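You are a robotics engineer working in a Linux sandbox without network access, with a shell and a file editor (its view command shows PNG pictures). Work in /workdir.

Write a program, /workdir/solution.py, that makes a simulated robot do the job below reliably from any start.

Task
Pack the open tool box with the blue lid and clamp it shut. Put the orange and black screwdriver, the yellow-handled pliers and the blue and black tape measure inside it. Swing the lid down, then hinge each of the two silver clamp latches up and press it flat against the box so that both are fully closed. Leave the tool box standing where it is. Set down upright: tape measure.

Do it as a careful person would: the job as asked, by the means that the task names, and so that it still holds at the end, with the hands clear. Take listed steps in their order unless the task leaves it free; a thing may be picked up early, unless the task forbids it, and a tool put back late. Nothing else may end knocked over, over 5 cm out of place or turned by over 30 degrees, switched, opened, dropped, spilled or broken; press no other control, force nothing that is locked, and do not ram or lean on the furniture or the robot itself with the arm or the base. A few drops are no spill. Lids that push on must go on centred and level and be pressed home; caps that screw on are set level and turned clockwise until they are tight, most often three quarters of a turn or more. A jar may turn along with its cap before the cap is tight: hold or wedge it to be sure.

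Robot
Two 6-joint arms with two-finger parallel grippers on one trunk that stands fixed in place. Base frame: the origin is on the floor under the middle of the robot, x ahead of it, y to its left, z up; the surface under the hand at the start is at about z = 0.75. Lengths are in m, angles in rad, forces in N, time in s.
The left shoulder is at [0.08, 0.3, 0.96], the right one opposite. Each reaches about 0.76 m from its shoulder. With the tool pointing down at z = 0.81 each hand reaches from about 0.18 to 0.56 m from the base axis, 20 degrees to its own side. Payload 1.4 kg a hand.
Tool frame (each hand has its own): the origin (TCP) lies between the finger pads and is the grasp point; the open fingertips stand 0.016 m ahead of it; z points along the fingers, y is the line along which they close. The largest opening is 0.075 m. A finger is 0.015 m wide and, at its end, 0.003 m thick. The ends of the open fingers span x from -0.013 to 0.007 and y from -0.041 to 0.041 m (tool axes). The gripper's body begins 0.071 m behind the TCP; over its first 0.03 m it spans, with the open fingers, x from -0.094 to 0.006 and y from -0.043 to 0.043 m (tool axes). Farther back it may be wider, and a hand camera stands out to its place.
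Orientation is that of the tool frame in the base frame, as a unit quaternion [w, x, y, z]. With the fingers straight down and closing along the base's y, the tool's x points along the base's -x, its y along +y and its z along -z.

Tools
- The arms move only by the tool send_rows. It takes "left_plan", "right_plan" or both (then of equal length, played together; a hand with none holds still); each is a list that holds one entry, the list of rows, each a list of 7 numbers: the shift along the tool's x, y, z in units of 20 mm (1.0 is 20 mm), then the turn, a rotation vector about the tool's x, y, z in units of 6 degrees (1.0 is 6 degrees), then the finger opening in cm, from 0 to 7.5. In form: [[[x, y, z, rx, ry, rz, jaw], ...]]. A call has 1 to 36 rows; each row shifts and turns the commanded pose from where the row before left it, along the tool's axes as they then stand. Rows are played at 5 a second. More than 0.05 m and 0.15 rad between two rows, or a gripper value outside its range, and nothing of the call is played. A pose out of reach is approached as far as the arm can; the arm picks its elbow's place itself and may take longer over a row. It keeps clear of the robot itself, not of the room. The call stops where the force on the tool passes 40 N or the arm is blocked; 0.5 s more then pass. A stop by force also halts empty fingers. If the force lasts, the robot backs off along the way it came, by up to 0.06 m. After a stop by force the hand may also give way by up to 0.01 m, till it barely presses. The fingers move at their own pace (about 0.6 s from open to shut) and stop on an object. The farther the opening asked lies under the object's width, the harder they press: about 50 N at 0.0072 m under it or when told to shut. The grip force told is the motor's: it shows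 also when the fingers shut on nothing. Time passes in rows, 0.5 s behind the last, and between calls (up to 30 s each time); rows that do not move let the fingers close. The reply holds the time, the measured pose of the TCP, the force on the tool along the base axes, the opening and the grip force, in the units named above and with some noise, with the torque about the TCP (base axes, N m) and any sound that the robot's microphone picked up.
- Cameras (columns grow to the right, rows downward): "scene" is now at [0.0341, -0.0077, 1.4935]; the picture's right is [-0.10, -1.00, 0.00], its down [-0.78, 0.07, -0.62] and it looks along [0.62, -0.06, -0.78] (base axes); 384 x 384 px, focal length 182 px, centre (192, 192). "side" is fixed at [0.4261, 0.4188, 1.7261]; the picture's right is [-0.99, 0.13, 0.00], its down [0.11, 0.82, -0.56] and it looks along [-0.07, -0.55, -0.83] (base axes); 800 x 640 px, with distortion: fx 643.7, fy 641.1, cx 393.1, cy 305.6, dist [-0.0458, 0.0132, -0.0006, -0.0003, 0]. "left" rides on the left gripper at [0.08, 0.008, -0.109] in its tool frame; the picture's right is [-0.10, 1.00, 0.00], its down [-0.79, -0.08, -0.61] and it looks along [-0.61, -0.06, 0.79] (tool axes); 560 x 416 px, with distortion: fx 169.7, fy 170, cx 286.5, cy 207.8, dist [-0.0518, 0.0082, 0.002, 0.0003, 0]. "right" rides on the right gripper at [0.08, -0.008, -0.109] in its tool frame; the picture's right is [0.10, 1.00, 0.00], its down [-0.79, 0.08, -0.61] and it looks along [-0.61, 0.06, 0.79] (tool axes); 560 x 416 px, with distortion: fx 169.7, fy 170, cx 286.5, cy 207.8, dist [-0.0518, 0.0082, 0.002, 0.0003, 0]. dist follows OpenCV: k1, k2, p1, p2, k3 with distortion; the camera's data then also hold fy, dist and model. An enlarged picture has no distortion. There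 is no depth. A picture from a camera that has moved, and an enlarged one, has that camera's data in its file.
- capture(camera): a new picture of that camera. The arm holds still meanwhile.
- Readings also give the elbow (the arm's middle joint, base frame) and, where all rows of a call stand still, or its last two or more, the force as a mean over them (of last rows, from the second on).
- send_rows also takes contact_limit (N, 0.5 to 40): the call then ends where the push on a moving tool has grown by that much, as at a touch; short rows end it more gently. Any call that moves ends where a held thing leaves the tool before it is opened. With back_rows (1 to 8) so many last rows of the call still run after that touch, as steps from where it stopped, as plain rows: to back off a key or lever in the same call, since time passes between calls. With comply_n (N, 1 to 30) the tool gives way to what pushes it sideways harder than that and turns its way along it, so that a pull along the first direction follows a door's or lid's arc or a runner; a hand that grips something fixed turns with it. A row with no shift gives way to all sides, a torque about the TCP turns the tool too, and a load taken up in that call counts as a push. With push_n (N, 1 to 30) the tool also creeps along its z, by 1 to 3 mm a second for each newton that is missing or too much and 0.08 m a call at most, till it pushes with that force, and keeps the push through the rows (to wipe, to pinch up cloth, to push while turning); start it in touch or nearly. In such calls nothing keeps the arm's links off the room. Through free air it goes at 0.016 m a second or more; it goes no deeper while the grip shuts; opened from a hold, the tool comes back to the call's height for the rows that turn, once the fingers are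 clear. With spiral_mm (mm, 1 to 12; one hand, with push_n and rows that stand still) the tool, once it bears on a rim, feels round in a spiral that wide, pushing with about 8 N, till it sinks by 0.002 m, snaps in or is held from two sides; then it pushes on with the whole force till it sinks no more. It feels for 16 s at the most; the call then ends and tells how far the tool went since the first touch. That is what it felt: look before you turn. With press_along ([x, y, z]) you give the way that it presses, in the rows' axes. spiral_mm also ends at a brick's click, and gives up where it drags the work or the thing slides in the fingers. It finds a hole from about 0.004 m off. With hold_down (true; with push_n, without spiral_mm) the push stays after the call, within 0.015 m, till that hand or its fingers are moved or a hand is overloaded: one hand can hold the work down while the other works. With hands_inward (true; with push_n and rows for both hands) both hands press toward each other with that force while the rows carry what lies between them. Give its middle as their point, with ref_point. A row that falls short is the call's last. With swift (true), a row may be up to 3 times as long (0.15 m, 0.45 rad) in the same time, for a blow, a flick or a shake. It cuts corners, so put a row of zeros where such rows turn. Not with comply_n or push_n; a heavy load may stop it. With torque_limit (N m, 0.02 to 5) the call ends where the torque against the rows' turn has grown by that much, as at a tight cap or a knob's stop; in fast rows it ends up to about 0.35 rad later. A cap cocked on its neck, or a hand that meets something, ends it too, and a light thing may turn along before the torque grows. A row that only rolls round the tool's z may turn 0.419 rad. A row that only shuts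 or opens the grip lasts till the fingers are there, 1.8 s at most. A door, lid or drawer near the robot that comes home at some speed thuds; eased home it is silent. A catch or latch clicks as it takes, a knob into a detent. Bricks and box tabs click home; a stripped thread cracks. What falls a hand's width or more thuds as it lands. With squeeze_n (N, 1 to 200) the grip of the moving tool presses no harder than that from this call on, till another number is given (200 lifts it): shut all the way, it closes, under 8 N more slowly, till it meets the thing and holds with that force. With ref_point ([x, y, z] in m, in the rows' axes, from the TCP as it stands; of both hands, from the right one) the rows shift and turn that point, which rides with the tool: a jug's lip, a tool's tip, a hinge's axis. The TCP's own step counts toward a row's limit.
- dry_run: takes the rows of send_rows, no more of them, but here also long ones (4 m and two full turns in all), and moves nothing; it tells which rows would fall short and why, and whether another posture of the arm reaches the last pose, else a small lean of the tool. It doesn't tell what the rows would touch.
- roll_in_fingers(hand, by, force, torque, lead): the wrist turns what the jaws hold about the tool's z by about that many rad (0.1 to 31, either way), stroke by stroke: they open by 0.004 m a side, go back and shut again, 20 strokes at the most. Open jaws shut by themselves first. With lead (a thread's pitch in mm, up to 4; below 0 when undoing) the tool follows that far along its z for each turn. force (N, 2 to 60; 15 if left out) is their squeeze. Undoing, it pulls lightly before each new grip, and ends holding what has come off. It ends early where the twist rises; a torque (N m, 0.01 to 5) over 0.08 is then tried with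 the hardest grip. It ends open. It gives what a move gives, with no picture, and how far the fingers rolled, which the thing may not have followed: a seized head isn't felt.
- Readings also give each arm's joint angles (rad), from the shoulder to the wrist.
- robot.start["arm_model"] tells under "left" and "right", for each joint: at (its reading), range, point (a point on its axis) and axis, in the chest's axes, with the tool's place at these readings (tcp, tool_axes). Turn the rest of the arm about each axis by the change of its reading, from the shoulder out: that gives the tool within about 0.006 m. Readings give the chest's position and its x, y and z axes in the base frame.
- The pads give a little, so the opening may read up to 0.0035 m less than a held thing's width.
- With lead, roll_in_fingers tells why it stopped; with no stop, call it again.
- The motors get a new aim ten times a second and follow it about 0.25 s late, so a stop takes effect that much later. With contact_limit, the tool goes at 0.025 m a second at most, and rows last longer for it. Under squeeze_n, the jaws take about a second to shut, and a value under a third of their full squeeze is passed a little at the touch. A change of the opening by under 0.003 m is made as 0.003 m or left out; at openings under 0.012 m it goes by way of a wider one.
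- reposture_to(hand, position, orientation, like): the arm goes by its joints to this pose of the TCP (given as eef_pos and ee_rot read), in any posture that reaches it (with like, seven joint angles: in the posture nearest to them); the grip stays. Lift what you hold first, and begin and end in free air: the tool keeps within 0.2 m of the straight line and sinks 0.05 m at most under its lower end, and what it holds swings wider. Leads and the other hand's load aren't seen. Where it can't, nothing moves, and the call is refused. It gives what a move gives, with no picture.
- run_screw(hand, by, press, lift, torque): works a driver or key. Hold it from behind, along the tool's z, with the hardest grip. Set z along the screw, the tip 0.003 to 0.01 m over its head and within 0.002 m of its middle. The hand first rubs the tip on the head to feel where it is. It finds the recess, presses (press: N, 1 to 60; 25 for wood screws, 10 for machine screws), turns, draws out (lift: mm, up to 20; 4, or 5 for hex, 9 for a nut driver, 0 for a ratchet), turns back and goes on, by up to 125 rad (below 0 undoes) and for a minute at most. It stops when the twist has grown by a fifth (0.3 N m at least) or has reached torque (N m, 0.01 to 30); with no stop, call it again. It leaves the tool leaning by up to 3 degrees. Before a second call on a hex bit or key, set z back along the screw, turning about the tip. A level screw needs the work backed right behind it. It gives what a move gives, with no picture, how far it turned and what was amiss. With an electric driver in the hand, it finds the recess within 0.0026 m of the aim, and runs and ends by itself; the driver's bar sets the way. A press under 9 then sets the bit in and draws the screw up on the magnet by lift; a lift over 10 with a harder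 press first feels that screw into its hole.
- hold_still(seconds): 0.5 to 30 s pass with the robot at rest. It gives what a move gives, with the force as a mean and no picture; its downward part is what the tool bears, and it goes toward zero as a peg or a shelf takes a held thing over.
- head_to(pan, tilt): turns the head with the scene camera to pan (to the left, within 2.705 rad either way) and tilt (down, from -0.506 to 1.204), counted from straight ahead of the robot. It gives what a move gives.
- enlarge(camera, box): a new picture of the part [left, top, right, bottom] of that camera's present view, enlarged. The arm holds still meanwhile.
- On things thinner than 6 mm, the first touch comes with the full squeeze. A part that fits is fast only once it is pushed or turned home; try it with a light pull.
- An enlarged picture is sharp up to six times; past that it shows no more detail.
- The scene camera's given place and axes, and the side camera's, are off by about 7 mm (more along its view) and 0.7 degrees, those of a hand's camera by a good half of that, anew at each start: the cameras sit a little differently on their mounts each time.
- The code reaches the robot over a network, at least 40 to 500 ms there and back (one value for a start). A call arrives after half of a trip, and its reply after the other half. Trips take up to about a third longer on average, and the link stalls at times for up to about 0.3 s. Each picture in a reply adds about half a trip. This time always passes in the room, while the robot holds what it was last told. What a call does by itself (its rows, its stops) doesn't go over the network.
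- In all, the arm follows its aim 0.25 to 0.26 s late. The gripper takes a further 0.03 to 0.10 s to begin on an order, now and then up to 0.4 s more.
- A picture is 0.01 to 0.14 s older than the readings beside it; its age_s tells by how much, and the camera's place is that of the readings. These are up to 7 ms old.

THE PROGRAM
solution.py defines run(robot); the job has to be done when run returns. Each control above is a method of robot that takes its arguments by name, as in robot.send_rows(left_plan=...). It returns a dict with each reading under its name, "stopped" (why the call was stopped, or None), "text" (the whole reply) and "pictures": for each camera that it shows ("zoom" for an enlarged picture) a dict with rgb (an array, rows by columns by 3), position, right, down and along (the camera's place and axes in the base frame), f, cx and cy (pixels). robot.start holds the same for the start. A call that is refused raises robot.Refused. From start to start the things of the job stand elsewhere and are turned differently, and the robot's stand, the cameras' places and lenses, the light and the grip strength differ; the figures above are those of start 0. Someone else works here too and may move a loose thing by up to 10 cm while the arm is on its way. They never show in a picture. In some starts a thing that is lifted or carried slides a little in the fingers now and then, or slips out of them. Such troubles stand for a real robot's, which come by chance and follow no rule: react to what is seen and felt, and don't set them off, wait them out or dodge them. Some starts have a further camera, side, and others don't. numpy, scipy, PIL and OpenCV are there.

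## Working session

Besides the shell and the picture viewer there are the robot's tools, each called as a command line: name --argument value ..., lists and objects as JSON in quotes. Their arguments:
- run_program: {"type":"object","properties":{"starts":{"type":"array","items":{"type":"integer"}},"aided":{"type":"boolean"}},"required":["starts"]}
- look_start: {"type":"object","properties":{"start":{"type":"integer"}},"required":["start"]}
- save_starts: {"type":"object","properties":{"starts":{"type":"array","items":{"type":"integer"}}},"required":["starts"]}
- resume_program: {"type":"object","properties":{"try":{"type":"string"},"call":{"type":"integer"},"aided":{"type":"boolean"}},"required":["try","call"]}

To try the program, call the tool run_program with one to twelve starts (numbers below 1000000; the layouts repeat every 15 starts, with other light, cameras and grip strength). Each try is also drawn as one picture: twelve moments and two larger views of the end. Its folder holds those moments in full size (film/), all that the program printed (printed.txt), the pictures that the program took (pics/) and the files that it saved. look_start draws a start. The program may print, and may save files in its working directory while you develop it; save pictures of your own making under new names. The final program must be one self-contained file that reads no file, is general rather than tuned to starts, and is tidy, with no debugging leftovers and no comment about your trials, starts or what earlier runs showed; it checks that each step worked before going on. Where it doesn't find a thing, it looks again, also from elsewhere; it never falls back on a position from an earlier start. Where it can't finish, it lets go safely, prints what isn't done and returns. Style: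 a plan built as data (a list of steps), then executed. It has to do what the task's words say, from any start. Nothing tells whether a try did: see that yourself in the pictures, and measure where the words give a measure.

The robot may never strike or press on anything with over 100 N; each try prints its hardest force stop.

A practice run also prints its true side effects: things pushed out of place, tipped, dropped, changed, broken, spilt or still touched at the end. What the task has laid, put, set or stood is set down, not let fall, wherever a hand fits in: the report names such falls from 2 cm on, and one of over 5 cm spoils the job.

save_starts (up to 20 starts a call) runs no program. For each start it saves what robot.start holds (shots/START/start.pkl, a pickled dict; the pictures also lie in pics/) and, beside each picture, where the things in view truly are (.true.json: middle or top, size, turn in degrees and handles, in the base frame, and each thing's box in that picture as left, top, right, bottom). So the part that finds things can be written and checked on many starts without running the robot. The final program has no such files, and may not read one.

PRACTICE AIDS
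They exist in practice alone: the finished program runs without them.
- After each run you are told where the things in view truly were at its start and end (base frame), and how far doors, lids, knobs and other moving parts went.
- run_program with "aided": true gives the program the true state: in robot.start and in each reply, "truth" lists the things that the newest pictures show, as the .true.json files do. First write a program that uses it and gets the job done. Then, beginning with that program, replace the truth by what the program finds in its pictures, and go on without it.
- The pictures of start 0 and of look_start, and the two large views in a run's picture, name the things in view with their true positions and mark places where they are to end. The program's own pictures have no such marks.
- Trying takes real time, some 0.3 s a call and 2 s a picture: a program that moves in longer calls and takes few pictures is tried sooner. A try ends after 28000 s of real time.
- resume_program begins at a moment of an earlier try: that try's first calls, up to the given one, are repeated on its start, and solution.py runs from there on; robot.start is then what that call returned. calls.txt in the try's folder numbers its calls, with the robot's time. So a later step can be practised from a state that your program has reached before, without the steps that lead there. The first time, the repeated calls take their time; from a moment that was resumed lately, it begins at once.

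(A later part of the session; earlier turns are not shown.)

```bash
cd /workdir; cat parts/40_reach.py parts/50_arm.py
```

```text
# ---------------------------------------------------------------------------------------------
# Reach and clearance
# ---------------------------------------------------------------------------------------------

DOWN = facing(np.zeros(3), -Z, -X)


class Kinematics:
    """Closed-form inverse kinematics of one arm, with its sizes taken from the robot's own model."""

    def __init__(self, model, chest):
        points, axes = np.array(model['point']) + chest, np.array(model['axis'])
        tool = facing(np.array(model['tcp']) + chest, *np.array(model['tool_axes'])[[2, 0]])
        wrist = points[6] + axes[6] * dot(points[5] - points[6], axes[6])
        joints = [0, 1, 3, 4, 5, 6]
        self.base = np.append(points[0, :2], points[1, 2])
        self.shoulder = np.linalg.norm(points[1] - self.base)
        self.upper, self.fore, self.link = np.linalg.norm(np.diff([*points[[1, 3, 4]], wrist], axis=0), axis=1)
        self.wrist = carry(inverse(tool), wrist)[0]
        self.signs = np.round([axes[0, 2], -1, -1, -1, axes[5, 0], -axes[6, 2]])
        self.zeros = np.array(model['at'])[joints] - self.signs * self.solve(tool)[0]
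        self.low, self.high = np.array(model['range'])[joints].T
        self.points, self.axes, self.home = points[joints], axes[joints], np.array(model['at'])[joints]

    def solve(self, tool):
        """The joints' angles, the reach to spare, and the places of elbow, forearm's end and wrist motor."""
        wrist, z = carry(tool, self.wrist)[..., 0, :], tool[..., :3, 2]
        out = unit((wrist - self.base) * [1, 1, 0])
        across = np.cross(Z, out)
        link = unit(z - dot(z, across)[..., None] * across)
        shoulder, end = self.base + self.shoulder * out, wrist - self.link * link
        far, high = dot(end - shoulder, out), (end - shoulder)[..., 2]
        span = np.hypot(far, high)
        bend = (self.upper ** 2 + span ** 2 - self.fore ** 2) / (2 * self.upper * span)
        upper = np.arctan2(high, far) + np.arccos(np.clip(bend, -1, 1))
        fore = np.arctan2(high - self.upper * np.sin(upper), far - self.upper * np.cos(upper))
        back = np.cross(across, link)
        angles = np.stack([np.arctan2(out[..., 1], out[..., 0]), upper, wrap(fore - upper),
                           wrap(np.arctan2(link[..., 2], dot(link, out)) - fore),
                           np.arcsin(np.clip(dot(z, across), -1, 1)),
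                           np.arctan2(dot(np.cross(z, back), tool[..., :3, 0]), dot(back, tool[..., :3, 0]))], -1)
        elbow = shoulder + self.upper * (np.cos(upper)[..., None] * out + np.sin(upper)[..., None] * Z)
        return angles, self.upper + self.fore - span, np.stack([elbow, end, wrist - 0.07 * back], axis=-2)

    def joints(self, tool):
        return self.zeros + self.signs * self.solve(tool)[0]

    def margin(self, tool, offsets):
        """The room to the nearest joint limit in rad, with 0.1 m of spare reach counting as 1 rad."""
        angles, spare, _ = self.solve(tool)
        angles = self.zeros + self.signs * angles + offsets
        return np.minimum(np.minimum(angles - self.low, self.high - angles).min(axis=-1), 10 * spare)

    def bent(self, tool, offsets):
        """Where the tool gets to from a pose when the joints turn on by the offsets."""
        turns = self.joints(tool) - self.home
        steps = [pose(self.points) @ pose(np.zeros(3), rotation(self.axes * angles[:, None])) @ pose(-self.points)
                 for angles in (turns + offsets, turns)]
        return np.linalg.multi_dot(steps[0]) @ inverse(np.linalg.multi_dot(steps[1])) @ tool

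    def balls(self, tool, opening):
        """Centres and radii of balls that cover the hand and the forearm."""
        hand = hand_balls(opening)
        mix = np.array([[0.75, 0.25, 0], [0.5, 0.5, 0], [0.25, 0.75, 0], [0, 1, 0], [0, 0, 1]])
        centres = np.concatenate([carry(tool, hand[:, :3]), mix @ self.solve(tool)[2]], axis=-2)
        return centres, np.append(hand[:, 3], [0.045, 0.045, 0.045, 0.05, 0.045])


def hand_balls(opening):
    """Rows of (x, y, z, radius) in the tool frame; the bulky parts include a margin."""
    finger = [(0.003 - 0.001 * k, opening / 2 + radius - 0.001, z, radius, 0.003 + slant)
              for k, (z, radius, slant) in enumerate([(0.013, 0.0025, 0), (0.005, 0.0035, 0.007),
                                                      (-0.005, 0.0055, 0.015), (-0.018, 0.008, 0.025),
                                                      (-0.035, 0.011, 0.042), (-0.058, 0.015, 0.072)])]
    fingers_ = [(x, side * y, z, radius) for side in (-1, 1) for front, y, z, radius, slant in finger
                for x in np.linspace(front, -slant, 2 + int(slant / 0.022))]
    body = [(x, y, -0.083, 0.027) for x in (-0.012, -0.044, -0.076) for y in (-0.028, 0, 0.028)]
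    rest = [(-0.044, 0, -0.12, 0.04), (-0.044, 0, -0.166, 0.045), (0.015, 0, -0.125, 0.02),
            (0.05, 0, -0.125, 0.02), (0.088, 0, -0.117, 0.03)]
    return np.array(fingers_ + body + rest)


class Obstacle:
    """A cuboid to keep clear of."""

    def __init__(self, frame, xs, ys, zs):
        low, high = np.array([xs, ys, zs]).T
        self.inward, self.half = inverse(frame @ pose((low + high) / 2)), (high - low) / 2

    def distance(self, points):
        beyond = np.abs(self.inward[:3, :3] @ points.reshape(-1, 3).T + self.inward[:3, 3:]) - self.half[:, None]
        distance = np.sqrt(np.sum(np.maximum(beyond, 0) ** 2, axis=0)) + np.minimum(beyond.max(axis=0), 0)
        return distance.reshape(points.shape[:-1])


PLATFORM = (-0.07, 0.17), (-0.42, 0.42), (0.815, 0.89)


def box_obstacles(box, lid, latches):
    return [Obstacle(box, *wall) for wall in WALLS] + [
        Obstacle(box @ lid_frame(lid), (-BOX_X, BOX_X), (-0.202, 0), (0, LID_THICK)),
        Obstacle(box @ lid_frame(lid), (-0.07, 0.07), (-0.112, -0.092), (0, 0.085))] + [
        Obstacle(box @ latch_frame(side, angle), (-0.025, 0.025), (-0.023, 0.004), (-0.005, 0.052))
        for side, angle in latches.items()]


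def bounding(frame, points):
    return Obstacle(frame, *zip(points.min(axis=0), points.max(axis=0)))


def body_obstacles(body):
    groups = [[solid.corners for solid in body.shape.solids if (solid.colour is None) == steel] for steel in (False, True)]
    return [bounding(body.pose, np.vstack(group)) for group in groups if group]


def clearance(centres, radii, obstacles):
    least = np.ones(centres.shape[:-2])
    for obstacle in obstacles:
        least = np.minimum(least, (obstacle.distance(centres) - radii).min(axis=-1))
    return least


# ---------------------------------------------------------------------------------------------
# The arms
# ---------------------------------------------------------------------------------------------

class Trouble(Exception):
    """Something did not go as planned. The step is taken up again from what is seen."""


class Slip(Trouble):
    """What the fingers held has left them."""


class Calibration:
    """What an arm's readings don't tell: how its base is shifted, its joints are offset and its camera sits."""

    SPREAD = np.array([0.018, 0.018, 0.007] + [0.02, 0.025, 0.025, 0.05, 0.035, 0.07] + [0.004] * 3 + [0.005] * 3)

    def __init__(self, kinematics, mount):
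        self.kinematics, self.nominal_mount, self.views = kinematics, mount, []
        self.adopt(np.zeros(15))

    def adopt(self, amounts):
        self.amounts = amounts
        self.base, self.offsets, by, spin = np.split(amounts * self.SPREAD, [3, 9, 12])
        self.mount = nudged(self.nominal_mount, by, spin)

    def true(self, reading):
        return moved(self.kinematics.bent(reading, self.offsets), self.base)

    def read(self, tool):
        return self.kinematics.bent(moved(tool, -self.base), -self.offsets)

    def add(self, fit, reading=None, frame=np.eye(4)):
        """Learns from the fit of a model of known frame; without a reading, the model is part of the hand."""
        self.views.append((fit, reading, frame))
        self.adopt(least_squares(self.misses, self.amounts, loss='soft_l1', ftol=1e-4).x)

    def misses(self, amounts):
        self.adopt(amounts)
        misses = [amounts]
        for fit, reading, frame in self.views:
            camera = self.mount if reading is None else self.true(reading) @ self.mount
            miss = fit.misses(fit.picture.camera @ inverse(camera) @ frame)
            trust = fit.clarity * (np.abs(fit.misses(fit.pose)) < 2)
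            misses.append(miss * np.sqrt(trust * 25 / fit.count))
        return np.concatenate(misses)


class Arm:
    """One arm with its camera. Poses given to it are true ones: it allows for the error of its readings."""

    def __init__(self, robot, side):
        start = robot.start
        self.robot, self.side = robot, side
        self.kinematics = Kinematics(start['arm_model'][side], np.array(start['chest position']))
        self.take(start)
        self.aim, self.jaw = self.reading, WIDE
        self.error, self.lag = np.zeros((2, 3)), np.zeros((2, 3))
        self.mount = inverse(self.reading) @ Picture(start['pictures'][side]).camera
        self.calibration, self.calibrated = Calibration(self.kinematics, self.mount), False
        self.load = None
        outward = np.sign(self.kinematics.base[1])
        self.rest = pose(self.kinematics.base + [0.29, 0.09 * outward, 0.04]) @ turn(Y, -15 * DEG) @ DOWN
        centres, radii = self.kinematics.balls(self.rest, WIDE)
        twin = centres * [1, -1, 1]
        self.twin = bounding(np.eye(4), np.vstack([twin - radii[:, None], twin + radii[:, None]]))

    def take(self, reply):
        w, x, y, z = reply[self.side + '_ee_rot']
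        self.reading = pose(reply[self.side + '_eef_pos'], Rotation.from_quat([x, y, z, w]).as_matrix())
        self.opening, self.text = float(reply[self.side + '_opening']), reply.get('text', '')
        self.force = np.array(reply[self.side + '_ft_force'])

    @property
    def pose(self):
        return nudged(self.calibration.true(self.reading), *self.error)

    @property
    def body(self):
        """The other arm at rest and the robot's platform: where it is, and where the arm's own guard takes it to be."""
        beside = shift(0.25, self.kinematics.base[1] / 2, 0.8) @ DOWN
        drift = difference(beside, self.calibration.true(beside))[0]
        return [self.twin] + [Obstacle(pose(by), *PLATFORM) for by in (self.calibration.base - 0.01 * X, drift)]

    def as_read(self, tool):
        return self.calibration.read(nudged(tool, *-self.error))

    def margin(self, tool):
        return self.kinematics.margin(moved(tool, -self.calibration.base), -self.calibration.offsets)

    def room(self, tool, obstacles, opening, load=None, ground=TABLE):
        """The least distance from the arm and a load to the robot and the obstacles, and from its bulk to the ground."""
        centres, radii = self.kinematics.balls(tool, opening)
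        above = np.where(radii > 0.009, centres[..., 2] - radii - ground + 0.01, 1).min(axis=-1)
        if load:
            more_centres, more_radii = load.carried(tool).balls()
            centres, radii = np.concatenate([centres, more_centres], axis=-2), np.append(radii, more_radii)
        doubt = 0 if self.calibrated else 0.02
        return np.minimum(above, clearance(centres, radii, obstacles + self.body)) - doubt

    def rating(self, tool, obstacles, opening, ample=0.015):
        """1 or more where a pose has ample reach and room, below 0 where it cannot be taken."""
        rating = self.margin(tool) / 0.25
        near = rating > -0.5
        rating[near] = np.minimum(rating[near], self.room(tool[near], obstacles, opening) / ample)
        return rating

    def play(self, aims, **options):
        """Sends one row for each commanded pose."""
        heard = ''
        for first in range(0, len(aims), 36):
            chunk = np.array([self.aim, *aims[first:first + 36]])
            by, spin = (np.einsum('ni,nij->nj', step, chunk[:-1, :3, :3])
                        for step in difference(chunk[:-1], chunk[1:]))
            rows = np.column_stack([by / 0.02, spin / (6 * DEG), np.full(len(by), min(100 * self.jaw, 7.5))])
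            reply = self.robot.send_rows(**{self.side + '_plan': [rows.tolist()]}, **options)
            self.take(reply)
            heard += self.text
            if reply['stopped'] or 'out of reach' in self.text:
                self.aim, self.lag = self.reading, np.zeros((2, 3))
                if 'left the tool' in self.text:
                    raise Slip(f'the {self.side} hand lost what it held')
                raise Trouble(f'the {self.side} arm stopped: {reply["stopped"] or "out of reach"}')
            self.aim = chunk[-1]
        self.text = heard

    def move(self, *goals, step=0.03):
        """Goes through the goals in straight lines, by at most a step in each row."""
        aims = [self.aim]
        for goal in goals:
            aims.extend(between(aims[-1], nudged(self.as_read(goal), *self.lag), step, min(0.13, 8 * step)))
        self.play(aims[1:])

    def settle(self, goal, tolerance=0.0015, rounds=4, weights=(1, 1, 1)):
        """Aims beyond the goal until the soft joints have really brought the hand there."""
        for _ in range(rounds):
            by, spin = difference(self.pose, goal)
            by = by * weights
            if np.linalg.norm(by) < tolerance and np.linalg.norm(spin) < 10 * tolerance:
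                break
            self.lag = np.clip(self.lag + 0.9 * np.array([by, spin]), [[-0.03], [-0.15]], [[0.03], [0.15]])
            self.move(goal, step=0.02)

    def lower(self, goal, above=0.02):
        """Goes straight down toward a pose, and on, until the hand or its load rests on something."""
        self.settle(moved(goal, above * Z), weights=(1, 1, 0))
        heights, forces = [self.pose[2, 3]], [self.force[2]]
        for height in np.arange(above - 0.006, -0.035, -0.006):
            aim = moved(goal, height * Z)
            self.move(aim)
            heights.append(self.pose[2, 3])
            forces.append(self.force[2])
            stalls = len(heights) > 4 and heights[-3] - heights[-1] < 0.004
            presses = len(heights) > 2 and heights[-2] - heights[-1] < 0.004 and forces[-1] > min(forces[1:]) + 7
            if stalls or presses:
                self.move(moved(aim, 0.005 * Z))
                return
            if heights[-1] > goal[2, 3] + 0.003:
                self.lag[:, :2] += 0.6 * np.array(difference(self.pose, aim))[:, :2]
        raise Trouble(f'the {self.side} hand met nothing to rest on')

    def grip(self, opening, force=200, rows=3):
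        """Works the fingers. A thing that shifts as they close is not lost yet: their opening tells."""
        self.jaw = opening
        with suppress(Slip):
            self.play([self.aim] * rows, squeeze_n=force)

    def holds(self, grip):
        return self.jaw == 0 and abs(self.opening - grip.width) < 0.006

    def let_go(self, opening):
        """Opens the fingers, if there is anything between them, and rises."""
        self.load = None
        if self.opening > 0.005:
            self.grip(opening, rows=4)
        self.rise()

    def rise(self):
        self.move(moved(self.pose, 0.045 * Z), step=0.01)

    def put_down(self):
        """Sets what is still in the fingers down on whatever lies below."""
        self.grip(0, rows=4)
        if self.opening > 0.005:
            centres, radii = self.load.carried(self.pose).balls()
            height = (centres[:, 2] - radii).min() - TABLE
            self.lower(moved(self.pose, -height * Z), above=height)
        self.let_go(min(self.opening + 0.018, WIDE))

    def look(self):
        """A picture from the hand, with its camera where it is believed to be."""
        picture = Picture(self.robot.capture(camera=self.side)['pictures'][self.side])
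        self.reading = picture.camera @ inverse(self.mount)
        picture.camera = self.pose @ self.calibration.mount
        return picture

    def screens(self):
        return hand_screens(self.pose, self.opening)

    def learn(self, solids, frame, screens):
        """Improves the calibration by how the fingers and a thing of known place show. Tells whether that does."""
        picture = self.look()
        about, spins = pose(picture.eye), 4 * DEG * np.vstack([np.zeros(3), np.eye(3), -np.eye(3)])
        guesses = nudged(about, np.zeros(3), spins) @ inverse(about) @ frame
        far = best_fit(picture, solids, guesses, [0.02] * 3 + [0.1] * 3, self.screens() + screens, self.pose, 0.03)
        near = Fit(picture, fingers(self.opening), self.pose, [0.005] * 3 + [0] * 3, reach=0.01)
        if near.support > 0.7 and near.count > 20:
            self.calibration.add(near)
        shows = far.support > 0.55 and far.count > 50
        if shows:
            self.calibration.add(far, self.reading, frame)
        return shows

    def sight(self, solids, frame, screens):
        """Takes out what error is left in this posture, by how a thing of known place shows. Gives the picture."""
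        self.error[:] = 0
        picture = self.look()
        fit = Fit(picture, solids, frame, [0.003] * 3 + [0.006] * 3, self.screens() + screens, self.pose, 0.015)
        if fit.support > 0.5:
            correction = frame @ inverse(fit.pose)
            self.error[:] = difference(self.pose, correction @ self.pose)
            picture.camera = correction @ picture.camera
        elif fit.support < 0.15 and fit.count >= 40 and not self.load:
            raise Trouble(f'the {self.side} hand has lost its bearings')
        return picture
```

```bash
cd /workdir; cat parts/60_planning.py
```

```text
# ---------------------------------------------------------------------------------------------
# Planning
# ---------------------------------------------------------------------------------------------

HOVER, TILT = 0.04, 45 * DEG


def search(cost, bounds, count, climbers):
    """The cheapest point within the bounds that ever fewer climbers, with ever shorter steps, find."""
    low, high = np.array(bounds, float).T
    points = RANDOM.uniform(low, high, (count, len(low)))
    costs = cost(points)
    for stride, keep in zip(np.geomspace(0.15, 0.008, 14), np.geomspace(climbers, 2, 14).astype(int)):
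        points = points[np.argsort(costs)[:keep], None]
        steps = RANDOM.normal(size=(keep, max(12, 3 * climbers // keep), len(low)))
        steps[:, 0] = 0
        tries = np.clip(points + stride * (high - low) * steps, low, high)
        costs = cost(tries.reshape(-1, len(low))).reshape(keep, -1)
        points, costs = tries[np.arange(keep), costs.argmin(axis=1)], costs.min(axis=1)
    return points[costs.argmin()]


def shortfall(*ratings):
    """A cost that grows as ratings fall below ample."""
    return sum(np.maximum(1.4 - rating, 0) ** 2 for rating in ratings)


def route(arm, start, goal, obstacles, opening, load=None):
    """Poses that lead from start to goal: up and out, across above the table's clutter, down and in."""
    share = np.linspace(0, 1, 11)[1:, None]

    def paths(points):
        first, last = (nudged(end, part[:, :3], part[:, 3:] @ np.eye(3)[:2])[:, None]
                       for end, part in ((start, points[:, :5]), (goal, points[:, 5:10])))
        by, spin = difference(first, last)
        long_way = points[:, None, 13:] > 0.8
        spin = spin * np.where(long_way, 1 - 2 * np.pi / np.linalg.norm(spin + 1e-9, axis=2, keepdims=True), 1)
        across = nudged(first, share * by + np.sin(np.pi * share) * points[:, None, 10:13], share * spin)
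        legs = [nudged(a, *(share[1::2] * d for d in difference(a, b))) for a, b in ((start, first), (last, goal))]
        return np.concatenate([legs[0], across, legs[1]], axis=1), np.linalg.norm(spin[:, 0], axis=1)

    def cost(points):
        poses, spin = paths(points)
        ground = TABLE + np.array([0.0] * 4 + [0.07] * 11 + [0.0] * 5)
        room = arm.room(poses, obstacles, opening, load, ground[:, None])
        room = np.minimum(room, np.where(ground > TABLE, poses[..., 2, 3] - ground, 1))
        length = np.linalg.norm(np.diff(poses[..., :3, 3], axis=1), axis=2).sum(axis=1)
        length += np.linalg.norm(points[:, :3], axis=1) / 5
        turning = spin + np.abs(points[:, [3, 4, 8, 9]]).sum(axis=1)
        return shortfall(arm.margin(poses) / 0.15, room / 0.025).sum(axis=1) + 12 * length + 0.8 * turning

    via = [(-0.06, 0.06), (-0.06, 0.06), (0, 0.2), (-0.35, 0.35), (-0.35, 0.35)]
    for climbers in (12, 24, 48):
        best = search(cost, via + via + [(-0.12, 0.12), (-0.12, 0.12), (0, 0.12), (0, 1)], 25 * climbers, climbers)
        path = paths(best[None])[0][0]
        poses = np.array([start, goal, *path])
        spares = (arm.margin(poses) - 0.03, 0.02), (arm.room(poses, obstacles, opening, load), 0.005)
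        if all(spare.min() > min(spare[:2].min() - leeway, 0) for spare, leeway in spares):
            return path
    raise Trouble(f'there is no clear way for the {arm.side} arm')


def plan_views(arm, box, solids, obstacles, count):
    """A round of roomy poses from which the hand's camera sees the box, in postures as unlike as can be."""
    spots, pitch, roll, spin = np.split(RANDOM.uniform(
        [-0.36, -0.3, 0.1, -0.9, -0.7, -2.5], [0.2, 0.15, 0.33, 0.3, 0.7, 2.5], (20000, 6)), [3, 4, 5], axis=1)
    tools = pose(carry(box, spots)) @ turn(Y, pitch[:, 0]) @ turn(X, roll[:, 0]) @ turn(Z, spin[:, 0]) @ DOWN
    corners = np.vstack([solid.corners for solid in solids[:2]])
    right, down, along = np.moveaxis(carry(inverse(tools @ arm.mount) @ box, corners), -1, 0)
    in_view = (np.abs(right) < 1.5 * along) & (down < 0.5 * along) & (down > -1.15 * along)
    tools = tools[(in_view.mean(axis=1) > 0.8) & (arm.margin(tools) > 0.3) & (tools[:, 0, 3] > 0.28)]
    tools = np.array([arm.pose, *tools[arm.room(tools, obstacles, WIDE) > 0.04]])
    joints = arm.kinematics.joints(tools) * [2, 2, 2, 1, 1, 0.5]
    apart = np.linalg.norm(joints - joints[:, None], axis=2)
    chosen = [0, 1 + apart[0, 1:].argmin()]
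    while len(chosen) <= count:
        chosen.append(1 + apart[chosen[1:], 1:].min(axis=0).argmax())
    for k in range(1, count):
        chosen[k:] = sorted(chosen[k:], key=apart[chosen[k - 1]].__getitem__)
    return tools[chosen[1:]]


def grasps(shape, grip, points):
    """The tool's pose from a grip's spot as it closes, and as it holds, from (flip, tilt, lean, twist, along)."""
    flip, tilt, lean, twist, along = points[:, :5].T
    height, hand = grip.spot[2, 3], turn(Y, tilt) @ turn(Z, flip) @ shift(z=0.016) @ DOWN
    if shape.upright:
        # Flat sides line up with the pads, so the closing fingers rock the thing onto its outer edge.
        edge = shift(y=-np.sign(lean) * grip.width / 2, z=-height)
        return shift(along) @ edge @ turn(X, lean) @ inverse(edge) @ hand, shift(along) @ hand
    # The lower fingertip goes down to the table, and the closing fingers take the twist out.
    depth = height - 0.005 * np.abs(np.sin(tilt)) - grip.opening / 2 * np.abs(np.sin(lean))
    hand = turn(X, lean) @ shift(z=-depth / np.cos(lean)) @ hand
    return shift(along) @ turn(Z, twist) @ hand, shift(along) @ hand


@dataclass
class Transfer:
    """A way to move a thing."""
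    arm: Arm
    grip: Grip
    load: Body           # the thing in the tool's frame, once it is held
    grasp: np.ndarray    # the tool's pose, from the grip's spot, as the fingers close
    release: np.ndarray  # the tool's pose as they open
    rating: float
    cost: float


def plan_transfer(thing, body, grip, arm, stance, obstacles, area, bounds, merit):
    """The best grasp of a body, together with a resting pose within bounds in the area's frame.

    stance: bounds of the hand's flip and tilt. For a body without a pose, any grasp will do.
    merit(resting) gives a further rating and a cost.
    """
    limits = [*stance, *((-most, most) for most in grip.leeway), *bounds, (-4, 4), (-grip.rock, grip.rock)]
    dislikes = np.array([0, 0.25, 0.1, 0.25, 0.1, 0, 0, 0, 0.05])
    dislikes /= np.array([1, TILT, *grip.leeway, 1, 1, 1, grip.rock]) ** 2 + 1e-12
    outcome = thing.shapes[grip.outcome]

    def judge(points):
        grasp, held = grasps(body.shape, grip, points)
        x, y, yaw, rock = points[:, 5:].T
        resting = Body(outcome, area @ shift(x, y) @ turn(Z, yaw))
        rocked = grip.seat @ turn(X, rock)
        centres, radii = Body(outcome, rocked @ inverse(grip.seat)).balls()
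        sink = (outcome.balls[:, 2] - radii).min() - (centres[..., 2] - radii).min(axis=1)
        release = shift(z=sink) @ resting.pose @ rocked @ held
        rest_rating, rest_cost = merit(resting)
        ratings = [arm.rating(release, obstacles, grip.loose), arm.margin(moved(release, 0.12 * Z)) / 0.25 + 0.7,
                   clearance(*resting.balls(), obstacles) / 0.015, rest_rating]
        if body.pose is not None:
            ample = 0.006 if body.shape.upright else 0.015
            ratings.append(arm.rating(body.pose @ grip.spot @ grasp, obstacles, grip.opening, ample))
        cost = shortfall(*ratings) + points ** 2 @ dislikes + (sink / 0.03) ** 2 + rest_cost + grip.drawback
        return inverse(grip.seat @ held), grasp, release, np.min(ratings, axis=0), cost

    best = search(lambda points: judge(points)[-1], limits, count=6000, climbers=120)
    in_hand, *others = (value[0] for value in judge(best[None]))
    return Transfer(arm, grip, Body(outcome, in_hand), *others)


def first_workable(transfers, body, obstacles):
    """The first of the transfers that is within reach and has clear ways to the thing and on with it."""
    for transfer in transfers:
        arm, grip = transfer.arm, transfer.grip
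        above = moved(body.pose @ grip.spot @ transfer.grasp, HOVER * Z)
        if transfer.rating > 0:
            with suppress(Trouble):
                route(arm, arm.rest, above, obstacles, grip.opening)
                route(arm, above, moved(transfer.release, HOVER * Z), obstacles, grip.width, transfer.load)
                return transfer
    return None


def plan_packing(arms, thing, scene, later):
    """A transfer into the box or, where no grasp serves both ends, to the table for a better grasp.

    later: the things whose berths are to stay free.
    """
    body, obstacles, box = scene.bodies[thing], scene.obstacles(thing), scene.box
    reserved = [Obstacle(box, *other.berth, (-RIM, RIM)) for other in later]

    def options(start, grips, area, bounds, merit, tilts=((-TILT, TILT),)):
        transfers = [plan_transfer(thing, start, grip, arm, [(flip, flip), tilt], obstacles, area, bounds, merit)
                     for grip in grips for arm in arms for flip in (0, np.pi) for tilt in tilts]
        return sorted(transfers, key=lambda transfer: transfer.cost)

    def in_box(resting):
        centres, radii = resting.balls()
        off_berth = (centres.mean(axis=1) - carry(box, [*np.mean(thing.berth, axis=1), 0]))[:, :2]
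        return 1.2 + clearance(centres, radii, reserved) / 0.02, 40 * dot(off_berth, off_berth)

    floor, inside = box @ shift(z=WALL), [(-BOX_X, BOX_X), (-BOX_Y, BOX_Y)]
    packing_grips = [grip for grip in body.shape.grips if grip.outcome == 0]
    direct = first_workable(options(body, packing_grips, floor, inside, in_box), body, obstacles)
    if direct and direct.rating > 0.5:
        return direct
    sequels = options(Body(thing.shapes[0], None), thing.shapes[0].grips[:1], floor, inside, in_box,
                      TILT * np.array([(-1, -0.5), (-0.25, 0.25), (0.5, 1)]))[:8]

    def on_table(resting):
        spot = resting.pose @ resting.shape.grips[0].spot
        onward = [np.minimum(sequel.rating, sequel.arm.rating(spot @ sequel.grasp, obstacles, WIDE))
                  - (sequel.cost - sequels[0].cost) for sequel in sequels]
        covered = 1 - scene.bare(carry(resting.pose, resting.shape.balls[:, :3] * [1.2, 1.2, 0]))
        return np.minimum(np.max(onward, axis=0), 2 - 8 * covered.mean(axis=1)), 0

    in_front = [(-0.26, 0.12), (-0.32, -0.13)]
    staged = first_workable(options(body, body.shape.grips, box, in_front, on_table), body, obstacles)
    if not (direct or staged):
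        raise Trouble(f'there is no way to move the {thing.name}')
    return staged if staged and (not direct or staged.rating > direct.rating + 0.25) else direct


def plan_sweep(arms, poses, choices, bounds, obstacles, opening):
    """The arm and the run of poses, from a family poses(points), that has most reach and room.

    A point begins with one of the choices; its other numbers lie within bounds, best in their middle.
    """
    def best(arm, choice):
        def cost(points):
            off_middle = (points[:, len(choice):] - np.mean(bounds, axis=1)) / np.ptp(bounds, axis=1)
            return shortfall(arm.rating(poses(points), obstacles, opening).min(axis=1)) + dot(off_middle, off_middle)

        point = search(cost, [(value, value) for value in choice] + bounds, count=100, climbers=4)[None]
        return cost(point)[0], arm, poses(point)[0]

    _, arm, sweep = min((best(arm, choice) for arm in arms for choice in choices), key=lambda option: option[0])
    if arm.rating(sweep, obstacles, opening).min() < 0:
        raise Trouble('neither arm can get there')
    return arm, sweep


def by_fingertip(tip, flip):
    """The pose of a wide open hand whose lower fingertip has a given pose, with y toward the upper one."""
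    return tip @ shift(0, WIDE / 2, -0.016) @ turn(Z, flip)


def lid_sweep(box, lid, points):
    """Open fingers astride an end of the lid, from its angle down, from (end, flip, slant, dip, radius).

    The lid comes to rest on the lower finger, whose tip ends just above the box's rim.
    """
    end, flip, slant, dip, radius = points.T[..., None]
    gap = (WIDE - LID_THICK) / 2
    angles = np.linspace(lid, (gap + 0.004) / radius[:, 0], 13, axis=1)
    tips = (lid_frame(angles) @ shift(end * (BOX_X - 0.02), -radius, -gap) @ turn(Z, np.pi / 2 + end * (np.pi / 2 - slant))
            @ turn(Y, dip * np.cos(angles)) @ facing(np.zeros(3), X, Y))
    return box @ by_fingertip(tips, flip)


def lifting_sweep(box, side, latch, points):
    """A pinch on the edges of a latch that swings it up, from (flip, first pitch, last pitch, yaw)."""
    flip, first, last, yaw = points.T[..., None]
    share = np.linspace(0, 1, 7)
    spots = carry(latch_frame(side, latch + share * (LATCH_RAISED - latch)), [0, -0.0095, 0.045])[:, 0]
    return (box @ pose(spots) @ turn(Z, yaw) @ turn(-X, first + share * (last - first))
            @ facing(-0.007 * Y, Y, -Z) @ turn(Z, flip))


def clamping_sweep(box, side, points):
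    """The lower fingertip slides in under a raised latch's lip while the upper one goes over the lid."""
    flip, pitch = points.T[..., None]
    ys, zs, flatter = np.array([(-0.175, 0.114, 5), (-0.148, 0.114, 5), (-0.134, 0.12, 5), (-0.119, 0.128, 0)]).T
    tips = shift(side * LATCH_X, ys, zs) @ turn(-X, pitch - flatter * DEG) @ facing(np.zeros(3), Y, -X)
    return box @ by_fingertip(tips, flip)
```

```bash
cd /workdir; cat parts/70_scene.py parts/80_job.py
```

```text
# ---------------------------------------------------------------------------------------------
# The scene
# ---------------------------------------------------------------------------------------------

def within_reach(points):
    return np.linalg.norm(points[..., :2], axis=-1) < 1.1


class Scene:
    """Where the tool box and the things are. The head's camera, levelled on the box, sets the frame."""

    def __init__(self, robot):
        self.robot = robot
        self.box, self.lid, self.latches = None, LID_OPEN, {-1: LATCH_OPEN, 1: LATCH_OPEN}
        self.bodies = {}
        self.whole, self.picture, self.window, self.camera_error = None, None, None, np.eye(4)

    def solids(self):
        return tool_box(self.lid, self.latches)

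    def box_screens(self):
        return [solid.placed(self.box) for solid in [block(*wall) for wall in WALLS] + self.solids()[1:]]

    def thing_screens(self):
        return [solid for body in self.bodies.values() for solid in body.solids()]

    def obstacles(self, but=None):
        return box_obstacles(self.box, self.lid, self.latches) + [
            obstacle for thing, body in self.bodies.items() if thing is not but for obstacle in body_obstacles(body)]

    def beyond_walls(self, points):
        """How far points lie outside the box, as seen from above."""
        return Obstacle(self.box, (-BOX_X, BOX_X), (-BOX_Y, BOX_Y), (-1, 1)).distance(points)

    def inside(self, thing):
        return thing in self.bodies and self.beyond_walls(self.bodies[thing].pose[:3, 3]) < 0

    def resting(self, place):
        """The pose that a thing comes to rest in, on the table or the box's floor, from a pose just above."""
        ground = TABLE + WALL * (self.beyond_walls(place[:3, 3]) < 0)
        return shift(*place[:2, 3], ground) @ turn(Z, heading(place))

    def bare(self, points):
        """How surely the table shows, and nothing else, at these points."""
        return self.picture.read(self.picture.maps['light'], self.picture.pixels(points))

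    def close_up(self, window):
        window = np.clip(window, 0, self.whole.size).astype(int).ravel().tolist()
        picture = Picture(self.robot.enlarge(camera='scene', box=window)['pictures']['zoom'])
        picture.camera = self.camera_error @ picture.camera
        return picture

    def search_box(self, picture, screens):
        mark = ('blue', carry(lid_frame(self.lid), [0, -BOX_Y, LID_THICK / 2])[0])
        return best_of(search_picture(picture, self.solids(), mark, TABLE, within_reach, screens), least=4.5)

    def find_box(self, screens):
        """Looks about for the open box, then sets the window on it and levels the camera."""
        pan, tilt = self.robot.start['head pan, tilt']
        for more_pan, more_tilt in ((0, 0), (0.5, -0.1), (-0.5, -0.1)):
            self.robot.head_to(pan=pan + more_pan, tilt=tilt + more_tilt)
            self.whole = Picture(self.robot.capture(camera='scene')['pictures']['scene'])
            if fit := self.search_box(self.whole, screens):
                break
        else:
            raise Trouble('the tool box is nowhere to be seen')
        self.box = fit.pose
        around = self.whole.pixels(carry(self.box @ turn(Z, np.arange(12) * 30 * DEG), [0.45, 0, 0])[:, 0])
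        self.window = [around.min(axis=0), around.max(axis=0)]
        self.look(screens)
        seen = Fit(self.picture, self.solids(), self.box, [0.007] * 3 + [0.012] * 3, screens, self.picture.camera)
        self.camera_error = self.box @ inverse(seen.pose)

    def look(self, screens):
        """Takes a picture, and finds the box in it with the angles of its lid and, once that is shut, its latches."""
        def fit_box(guess):
            fits = {Fit(self.picture, tool_box(lid, self.latches), guess, ON_TABLE, screens, reach=0.03): lid
                    for lid in np.linspace(0, LID_OPEN, 8)}
            return max(fits.items(), key=lambda item: item[0].support)

        self.picture = self.close_up(self.window)
        fit, lid = fit_box(self.box)
        if fit.support < 0.6 and (elsewhere := self.search_box(self.picture, screens)):
            fit, lid = max((fit, lid), fit_box(elsewhere.pose), key=lambda item: item[0].support)
        if fit.support < 0.3:
            raise Trouble('the tool box does not show clearly')
        self.lid = lid
        self.box = Fit(self.picture, self.solids(), fit.pose, ON_TABLE, screens, reach=0.01).pose
        if lid == 0:
            self.latches = {side: self.latch_angle(side) for side in self.latches}

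    def latch_angle(self, side):
        picture = self.close_up(self.whole.pixels(carry(self.box, [side * LATCH_X, -0.12, 0.11])) + [[-32], [32]])
        angle = max(np.linspace(0, LATCH_OPEN, 37),
                    key=lambda angle: contrast(picture, LATCH_IN_DETAIL, self.box @ latch_frame(side, angle)))
        return LATCH_OPEN if angle > 80 * DEG else angle

    def follow(self, thing, picture, screens):
        """Finds a thing anew, close to where it is believed to be. Tells whether it is there."""
        guesses = moved(self.bodies[thing].pose, 0.012 * np.array([0 * X, X, -X, Y, -Y]))
        fits = {best_fit(picture, shape.solids, guesses, ON_TABLE, self.box_screens() + screens, reach=0.012): shape
                for shape in thing.shapes}
        fit = best_of(fits)
        if fit.support > 0.5:
            self.bodies[thing] = Body(fits[fit], fit.pose)
        return fit.support > 0.5

    def find(self, thing, picture, screens):
        """Searches a picture for a thing in the box or around it. Tells whether it is there."""
        grounds = ((TABLE + WALL, lambda points: self.beyond_walls(points) < 0),
                   (TABLE, lambda points: np.abs(self.beyond_walls(points) - 0.16) < 0.17))
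        screens = self.box_screens() + screens
        fits = {fit: shape for shape in thing.shapes for ground, allowed in grounds
                for fit in search_picture(picture, shape.solids, shape.mark, ground, allowed, screens)}
        fit, expected = best_of(fits, least=2.5), self.bodies.pop(thing, None)
        if fit is None:
            return False
        if expected:
            near = {Fit(picture, shape.solids, expected.pose, ON_TABLE, screens): shape for shape in thing.shapes}
            fit, fits = best_of(near, least=0.9 * fit.merit) or fit, fits | near
        self.bodies[thing] = Body(fits[fit], fit.pose)
        return True


# ---------------------------------------------------------------------------------------------
# The job
# ---------------------------------------------------------------------------------------------

class Job:
    """The actions that the plan is made of. Each begins with both arms at rest."""

    def __init__(self, robot):
        self.robot = robot
        self.arms = [Arm(robot, side) for side in ('left', 'right')]
        self.scene = Scene(robot)
        self.placed = set()   # things that a hand has set down where they are
        self.packed = set()   # those of them that have then been seen in the box
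        self.pressed = set()  # the latches that have been pressed

    def screens(self):
        return [screen for arm in self.arms for screen in arm.screens()]

    def sight(self, arm):
        held = arm.load.carried(arm.pose).solids() if arm.load else []
        return arm.sight(self.scene.solids(), self.scene.box, self.scene.thing_screens() + held)

    def travel(self, arm, goal, opening, look):
        """Takes a hand to a goal. It looks before the way gets tight, and again at the goal."""
        obstacles = self.scene.obstacles()
        path = route(arm, arm.pose, goal, obstacles, opening, arm.load)
        roomy = arm.room(path, obstacles, opening, arm.load) > 0.03
        split = max(np.nonzero(roomy)[0], default=0) + 1
        arm.move(*path[:split])
        look()
        arm.settle(path[split - 1], tolerance=0.004, rounds=2)
        if split < len(path):
            arm.move(*path[split:], step=0.015)
        arm.settle(goal, tolerance=0.003, rounds=2)
        look()

    def retire(self, arm):
        """Brings a hand, open and empty, to rest."""
        if arm.load:
            arm.put_down()
        if np.linalg.norm(difference(arm.pose, arm.rest)[0]) > 0.05:
            arm.lag[:] = arm.error[:] = 0
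            if self.scene.box is None:
                arm.move(moved(arm.pose, 0.1 * Z), arm.rest)
            else:
                try:
                    path = route(arm, arm.pose, arm.rest, self.scene.obstacles(), arm.opening)
                except Trouble:
                    arm.rise()
                    raise
                arm.move(*path)
            arm.grip(WIDE)

    def stand_back(self):
        """Takes the hands out of the way, and a look at the scene."""
        for arm in self.arms:
            self.retire(arm)
        if self.scene.box is None:
            self.scene.find_box(self.screens())
        self.scene.look(self.screens())
        for thing in THINGS:
            if thing not in self.packed and self.scene.lid > 80 * DEG:
                self.find(thing, self.scene.picture)

    def find(self, thing, picture):
        if self.scene.find(thing, picture, self.screens()) and self.scene.inside(thing) and thing in self.placed:
            self.packed.add(thing)

    def tour(self, arm, count):
        """Takes a hand to places from which its camera sees the box, and stops at each."""
        scene = self.scene
        for view in plan_views(arm, scene.box, scene.solids(), scene.obstacles(), count):
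            arm.move(*route(arm, arm.pose, view, scene.obstacles(), WIDE), step=0.04)
            yield

    def calibrate(self, arm):
        """Shows the box to a hand's camera from several sides. That counts only if the box stays put."""
        scene, box = self.scene, self.scene.box
        arm.calibration = Calibration(arm.kinematics, arm.mount)
        sightings = sum(arm.learn(scene.solids(), box, scene.thing_screens()) for _ in self.tour(arm, 7))
        self.stand_back()
        arm.calibrated = sightings >= 4 and np.linalg.norm(difference(box, scene.box)[0]) < 0.004

    def seek(self, thing):
        """Looks with the hands' cameras for a thing that the head's does not show."""
        for arm in self.arms:
            for _ in self.tour(arm, 5):
                self.find(thing, self.sight(arm))
                if thing in self.scene.bodies:
                    return self.retire(arm)
            self.retire(arm)
        raise Trouble(f'no camera shows the {thing.name}')

    def pack(self, thing):
        """Takes a thing into the box, or to a place on the table from where it can be taken there."""
        scene = self.scene
        if thing not in scene.bodies:
            self.seek(thing)
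        if thing in self.packed:
            return
        later = [other for other in THINGS if other is not thing and not scene.inside(other)]
        transfer = plan_packing(self.arms, thing, scene, later)
        origin = self.pick(thing, transfer)
        try:
            self.put(thing, transfer, transfer.release)
        except Trouble:
            if transfer.arm.holds(transfer.grip):
                self.put(thing, transfer, origin)
            raise

    def pick(self, thing, transfer):
        """Grips a thing and lifts it a little. Gives the pose at which the hand could set it down again."""
        grip, arm, bodies = transfer.grip, transfer.arm, self.scene.bodies
        index, planned = bodies[thing].shape.grips.index(grip), bodies[thing].pose @ grip.spot

        def spot():
            return bodies[thing].pose @ bodies[thing].shape.grips[index].spot

        def look():
            there = self.scene.follow(thing, self.sight(arm), arm.screens())
            by, spin = np.linalg.norm(difference(planned, spot()), axis=1)
            if not there or by > 0.03 or spin > 15 * DEG:
                raise Trouble(f'the hand does not find the {thing.name} in the place expected')

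        arm.jaw = grip.opening
        self.travel(arm, moved(planned @ transfer.grasp, HOVER * Z), grip.opening, look)
        grasp, upright = spot() @ transfer.grasp, bodies[thing].shape.upright
        if arm.room(grasp, self.scene.obstacles(thing), grip.opening) < -0.003:
            raise Trouble(f'there is no room for the hand beside the {thing.name}')
        origin = spot() @ inverse(transfer.load.pose @ grip.seat) if upright else grasp
        if upright:
            arm.settle(moved(grasp, HOVER * Z))
            arm.move(grasp, step=0.008)
            arm.settle(grasp)
        else:
            arm.lower(grasp)
        if arm.pose[2, 3] > grasp[2, 3] + 0.008:
            arm.rise()
            raise Trouble(f'the fingers do not get down beside the {thing.name}')
        del bodies[thing]
        self.placed.discard(thing)
        arm.load = transfer.load
        arm.grip(0, force=12, rows=6)
        arm.grip(0)
        if not arm.holds(grip):
            arm.let_go(grip.opening)
            raise Trouble(f'the fingers missed the {thing.name}')
        arm.move(moved(grasp, HOVER * Z), step=0.008)
        return origin

    def put(self, thing, transfer, release):
        grip, arm = transfer.grip, transfer.arm

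        def look():
            self.sight(arm)
            if not arm.holds(grip):
                raise Trouble(f'the fingers have lost the {thing.name}')

        look()
        self.travel(arm, moved(release, HOVER * Z), grip.width, look)
        arm.lower(release)
        if arm.pose[2, 3] > release[2, 3] + 0.015:
            raise Trouble(f'something is in the way of the {thing.name}')
        self.scene.bodies[thing] = Body(arm.load.shape, self.scene.resting(arm.pose @ arm.load.pose))
        self.placed.add(thing)
        arm.let_go(grip.loose)

    @contextmanager
    def at_work(self, arm, entry, opening):
        """Brings an open hand up to the lid or a latch. If the work there goes wrong, it lets go and backs off."""
        arm.jaw = opening
        self.travel(arm, entry, opening, partial(self.sight, arm))
        arm.settle(entry)
        try:
            yield
        except Trouble:
            arm.grip(opening, rows=4)
            arm.move(arm.pose @ shift(z=-0.05), step=0.008)
            raise

    def shut_lid(self):
        scene = self.scene
        obstacles = [Obstacle(scene.box, (-BOX_X, BOX_X), (-BOX_Y, BOX_Y), (0, RIM - 0.02))]
        arm, sweep = plan_sweep(self.arms, partial(lid_sweep, scene.box, scene.lid),
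                                [(end, flip) for end in (-1, 1) for flip in (0, np.pi)],
                                [(0, 45 * DEG), (15 * DEG, 33 * DEG), (0.14, 0.18)], obstacles, WIDE)
        with self.at_work(arm, sweep[0] @ shift(z=-0.05), WIDE):
            arm.move(sweep[0], step=0.01)
            arm.settle(sweep[0], tolerance=0.003, rounds=2)
            arm.move(*sweep[1:-1], step=0.008)
            # Under the lid's weight the hand hangs below its aim, so the last stretch goes by its height.
            for goal in between(sweep[-2], moved(sweep[-1], -0.012 * Z), 0.004, 1):
                arm.move(goal)
                if arm.pose[2, 3] < sweep[-1][2, 3] + 0.002:
                    break
            scene.lid = 0
            away = -unit(goal[:3, 2] * [1, 1, 0])
            arm.move(moved(goal, 0.04 * away), step=0.003)
            arm.move(moved(goal, 0.08 * away + 0.02 * Z), step=0.01)

    def raise_latch(self, side):
        scene, opening = self.scene, 0.064
        obstacles = [Obstacle(scene.box, (-BOX_X, BOX_X), (0.01 - BOX_Y, BOX_Y), (0, RIM + LID_THICK))]
        arm, sweep = plan_sweep(self.arms, partial(lifting_sweep, scene.box, side, scene.latches[side]), [(0,), (np.pi,)],
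                                [(20 * DEG, 80 * DEG), (20 * DEG, 70 * DEG), (-10 * DEG, 10 * DEG)], obstacles, opening)
        with self.at_work(arm, sweep[0] @ shift(z=-0.035), opening):
            arm.move(sweep[0], step=0.008)
            arm.settle(sweep[0])
            arm.grip(0, force=6, rows=8)
            if abs(arm.opening - LATCH_WIDTH) > 0.006:
                raise Trouble('the fingers missed the latch')
            for stretch in np.split(sweep[1:], 3):
                arm.move(*stretch, step=0.005)
                arm.settle(stretch[-1], tolerance=0.003, rounds=2)
            scene.latches[side] = LATCH_RAISED
            arm.grip(opening, rows=4)
            arm.move(arm.pose @ shift(z=-0.04), step=0.01)

    def clamp_latch(self, side):
        arm, sweep = plan_sweep(self.arms, partial(clamping_sweep, self.scene.box, side), [(0,), (np.pi,)],
                                [(31 * DEG, 39 * DEG)], [], WIDE)
        with self.at_work(arm, sweep[0], WIDE):
            for goal in sweep[1:]:
                arm.move(goal, step=0.005)
                arm.settle(goal, tolerance=0.002, rounds=2)
            for force in (8, 14, 20, 26, 33, 40, 50):
                arm.grip(0, force=force, rows=5)
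                if arm.opening < 0.05:
                    raise Trouble('the fingers slipped off the latch')
                if 'click' in arm.text:
                    break
            self.pressed.add(side)
            arm.grip(WIDE, rows=4)
            arm.move(*sweep[-2::-1], step=0.008)


@dataclass
class Step:
    title: str
    action: Callable[[], None]
    done: Callable[[], bool]
    attempts: int = 4
    vital: bool = True  # whether the later steps have to wait for it


def build_plan(job):
    scene = job.scene
    plan = [Step('find the tool box', job.stand_back, lambda: scene.box is not None)]
    plan += [Step(f'calibrate the {arm.side} arm', partial(job.calibrate, arm), lambda arm=arm: arm.calibrated, 2)
             for arm in job.arms]
    for thing in THINGS:
        plan += [Step(f'put the {thing.name} in the box', partial(job.pack, thing), partial(scene.inside, thing), 8),
                 Step(f'set the {thing.name} down there by hand', partial(job.pack, thing),
                      lambda thing=thing: thing in job.packed, vital=False)]
    plan += [Step('swing the lid down', job.shut_lid, lambda: scene.lid == 0)]
    for side, name in ((-1, 'left'), (1, 'right')):
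        plan += [Step(f'hinge the {name} latch up', partial(job.raise_latch, side),
                      lambda side=side: scene.latches[side] < 26 * DEG),
                 Step(f'press the {name} latch flat', partial(job.clamp_latch, side),
                      lambda side=side: side in job.pressed and scene.latches[side] < 6 * DEG)]
    return plan


def carry_out(plan, job):
    """Works at the first step whose check fails, until there is none or a vital one has had its attempts."""
    def attempt(action, title):
        try:
            action()
        except (Trouble, job.robot.Refused) as trouble:
            print(f'While trying to {title}: {trouble}.')
            return False
        return True

    while (due := [step for step in plan if not step.done() and (step.attempts or step.vital)]) and due[0].attempts:
        due[0].attempts -= 1
        attempt(due[0].action, due[0].title)
        if not any(attempt(job.stand_back, 'stand back') for _ in range(3)):
            break


def run(robot):
    job = Job(robot)
    plan = build_plan(job)
    carry_out(plan, job)
    left = [step.title for step in plan if not step.done()]
    print(f'Not done: {"; ".join(left)}.' if left else 'The tool box is packed and clamped shut.')
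```

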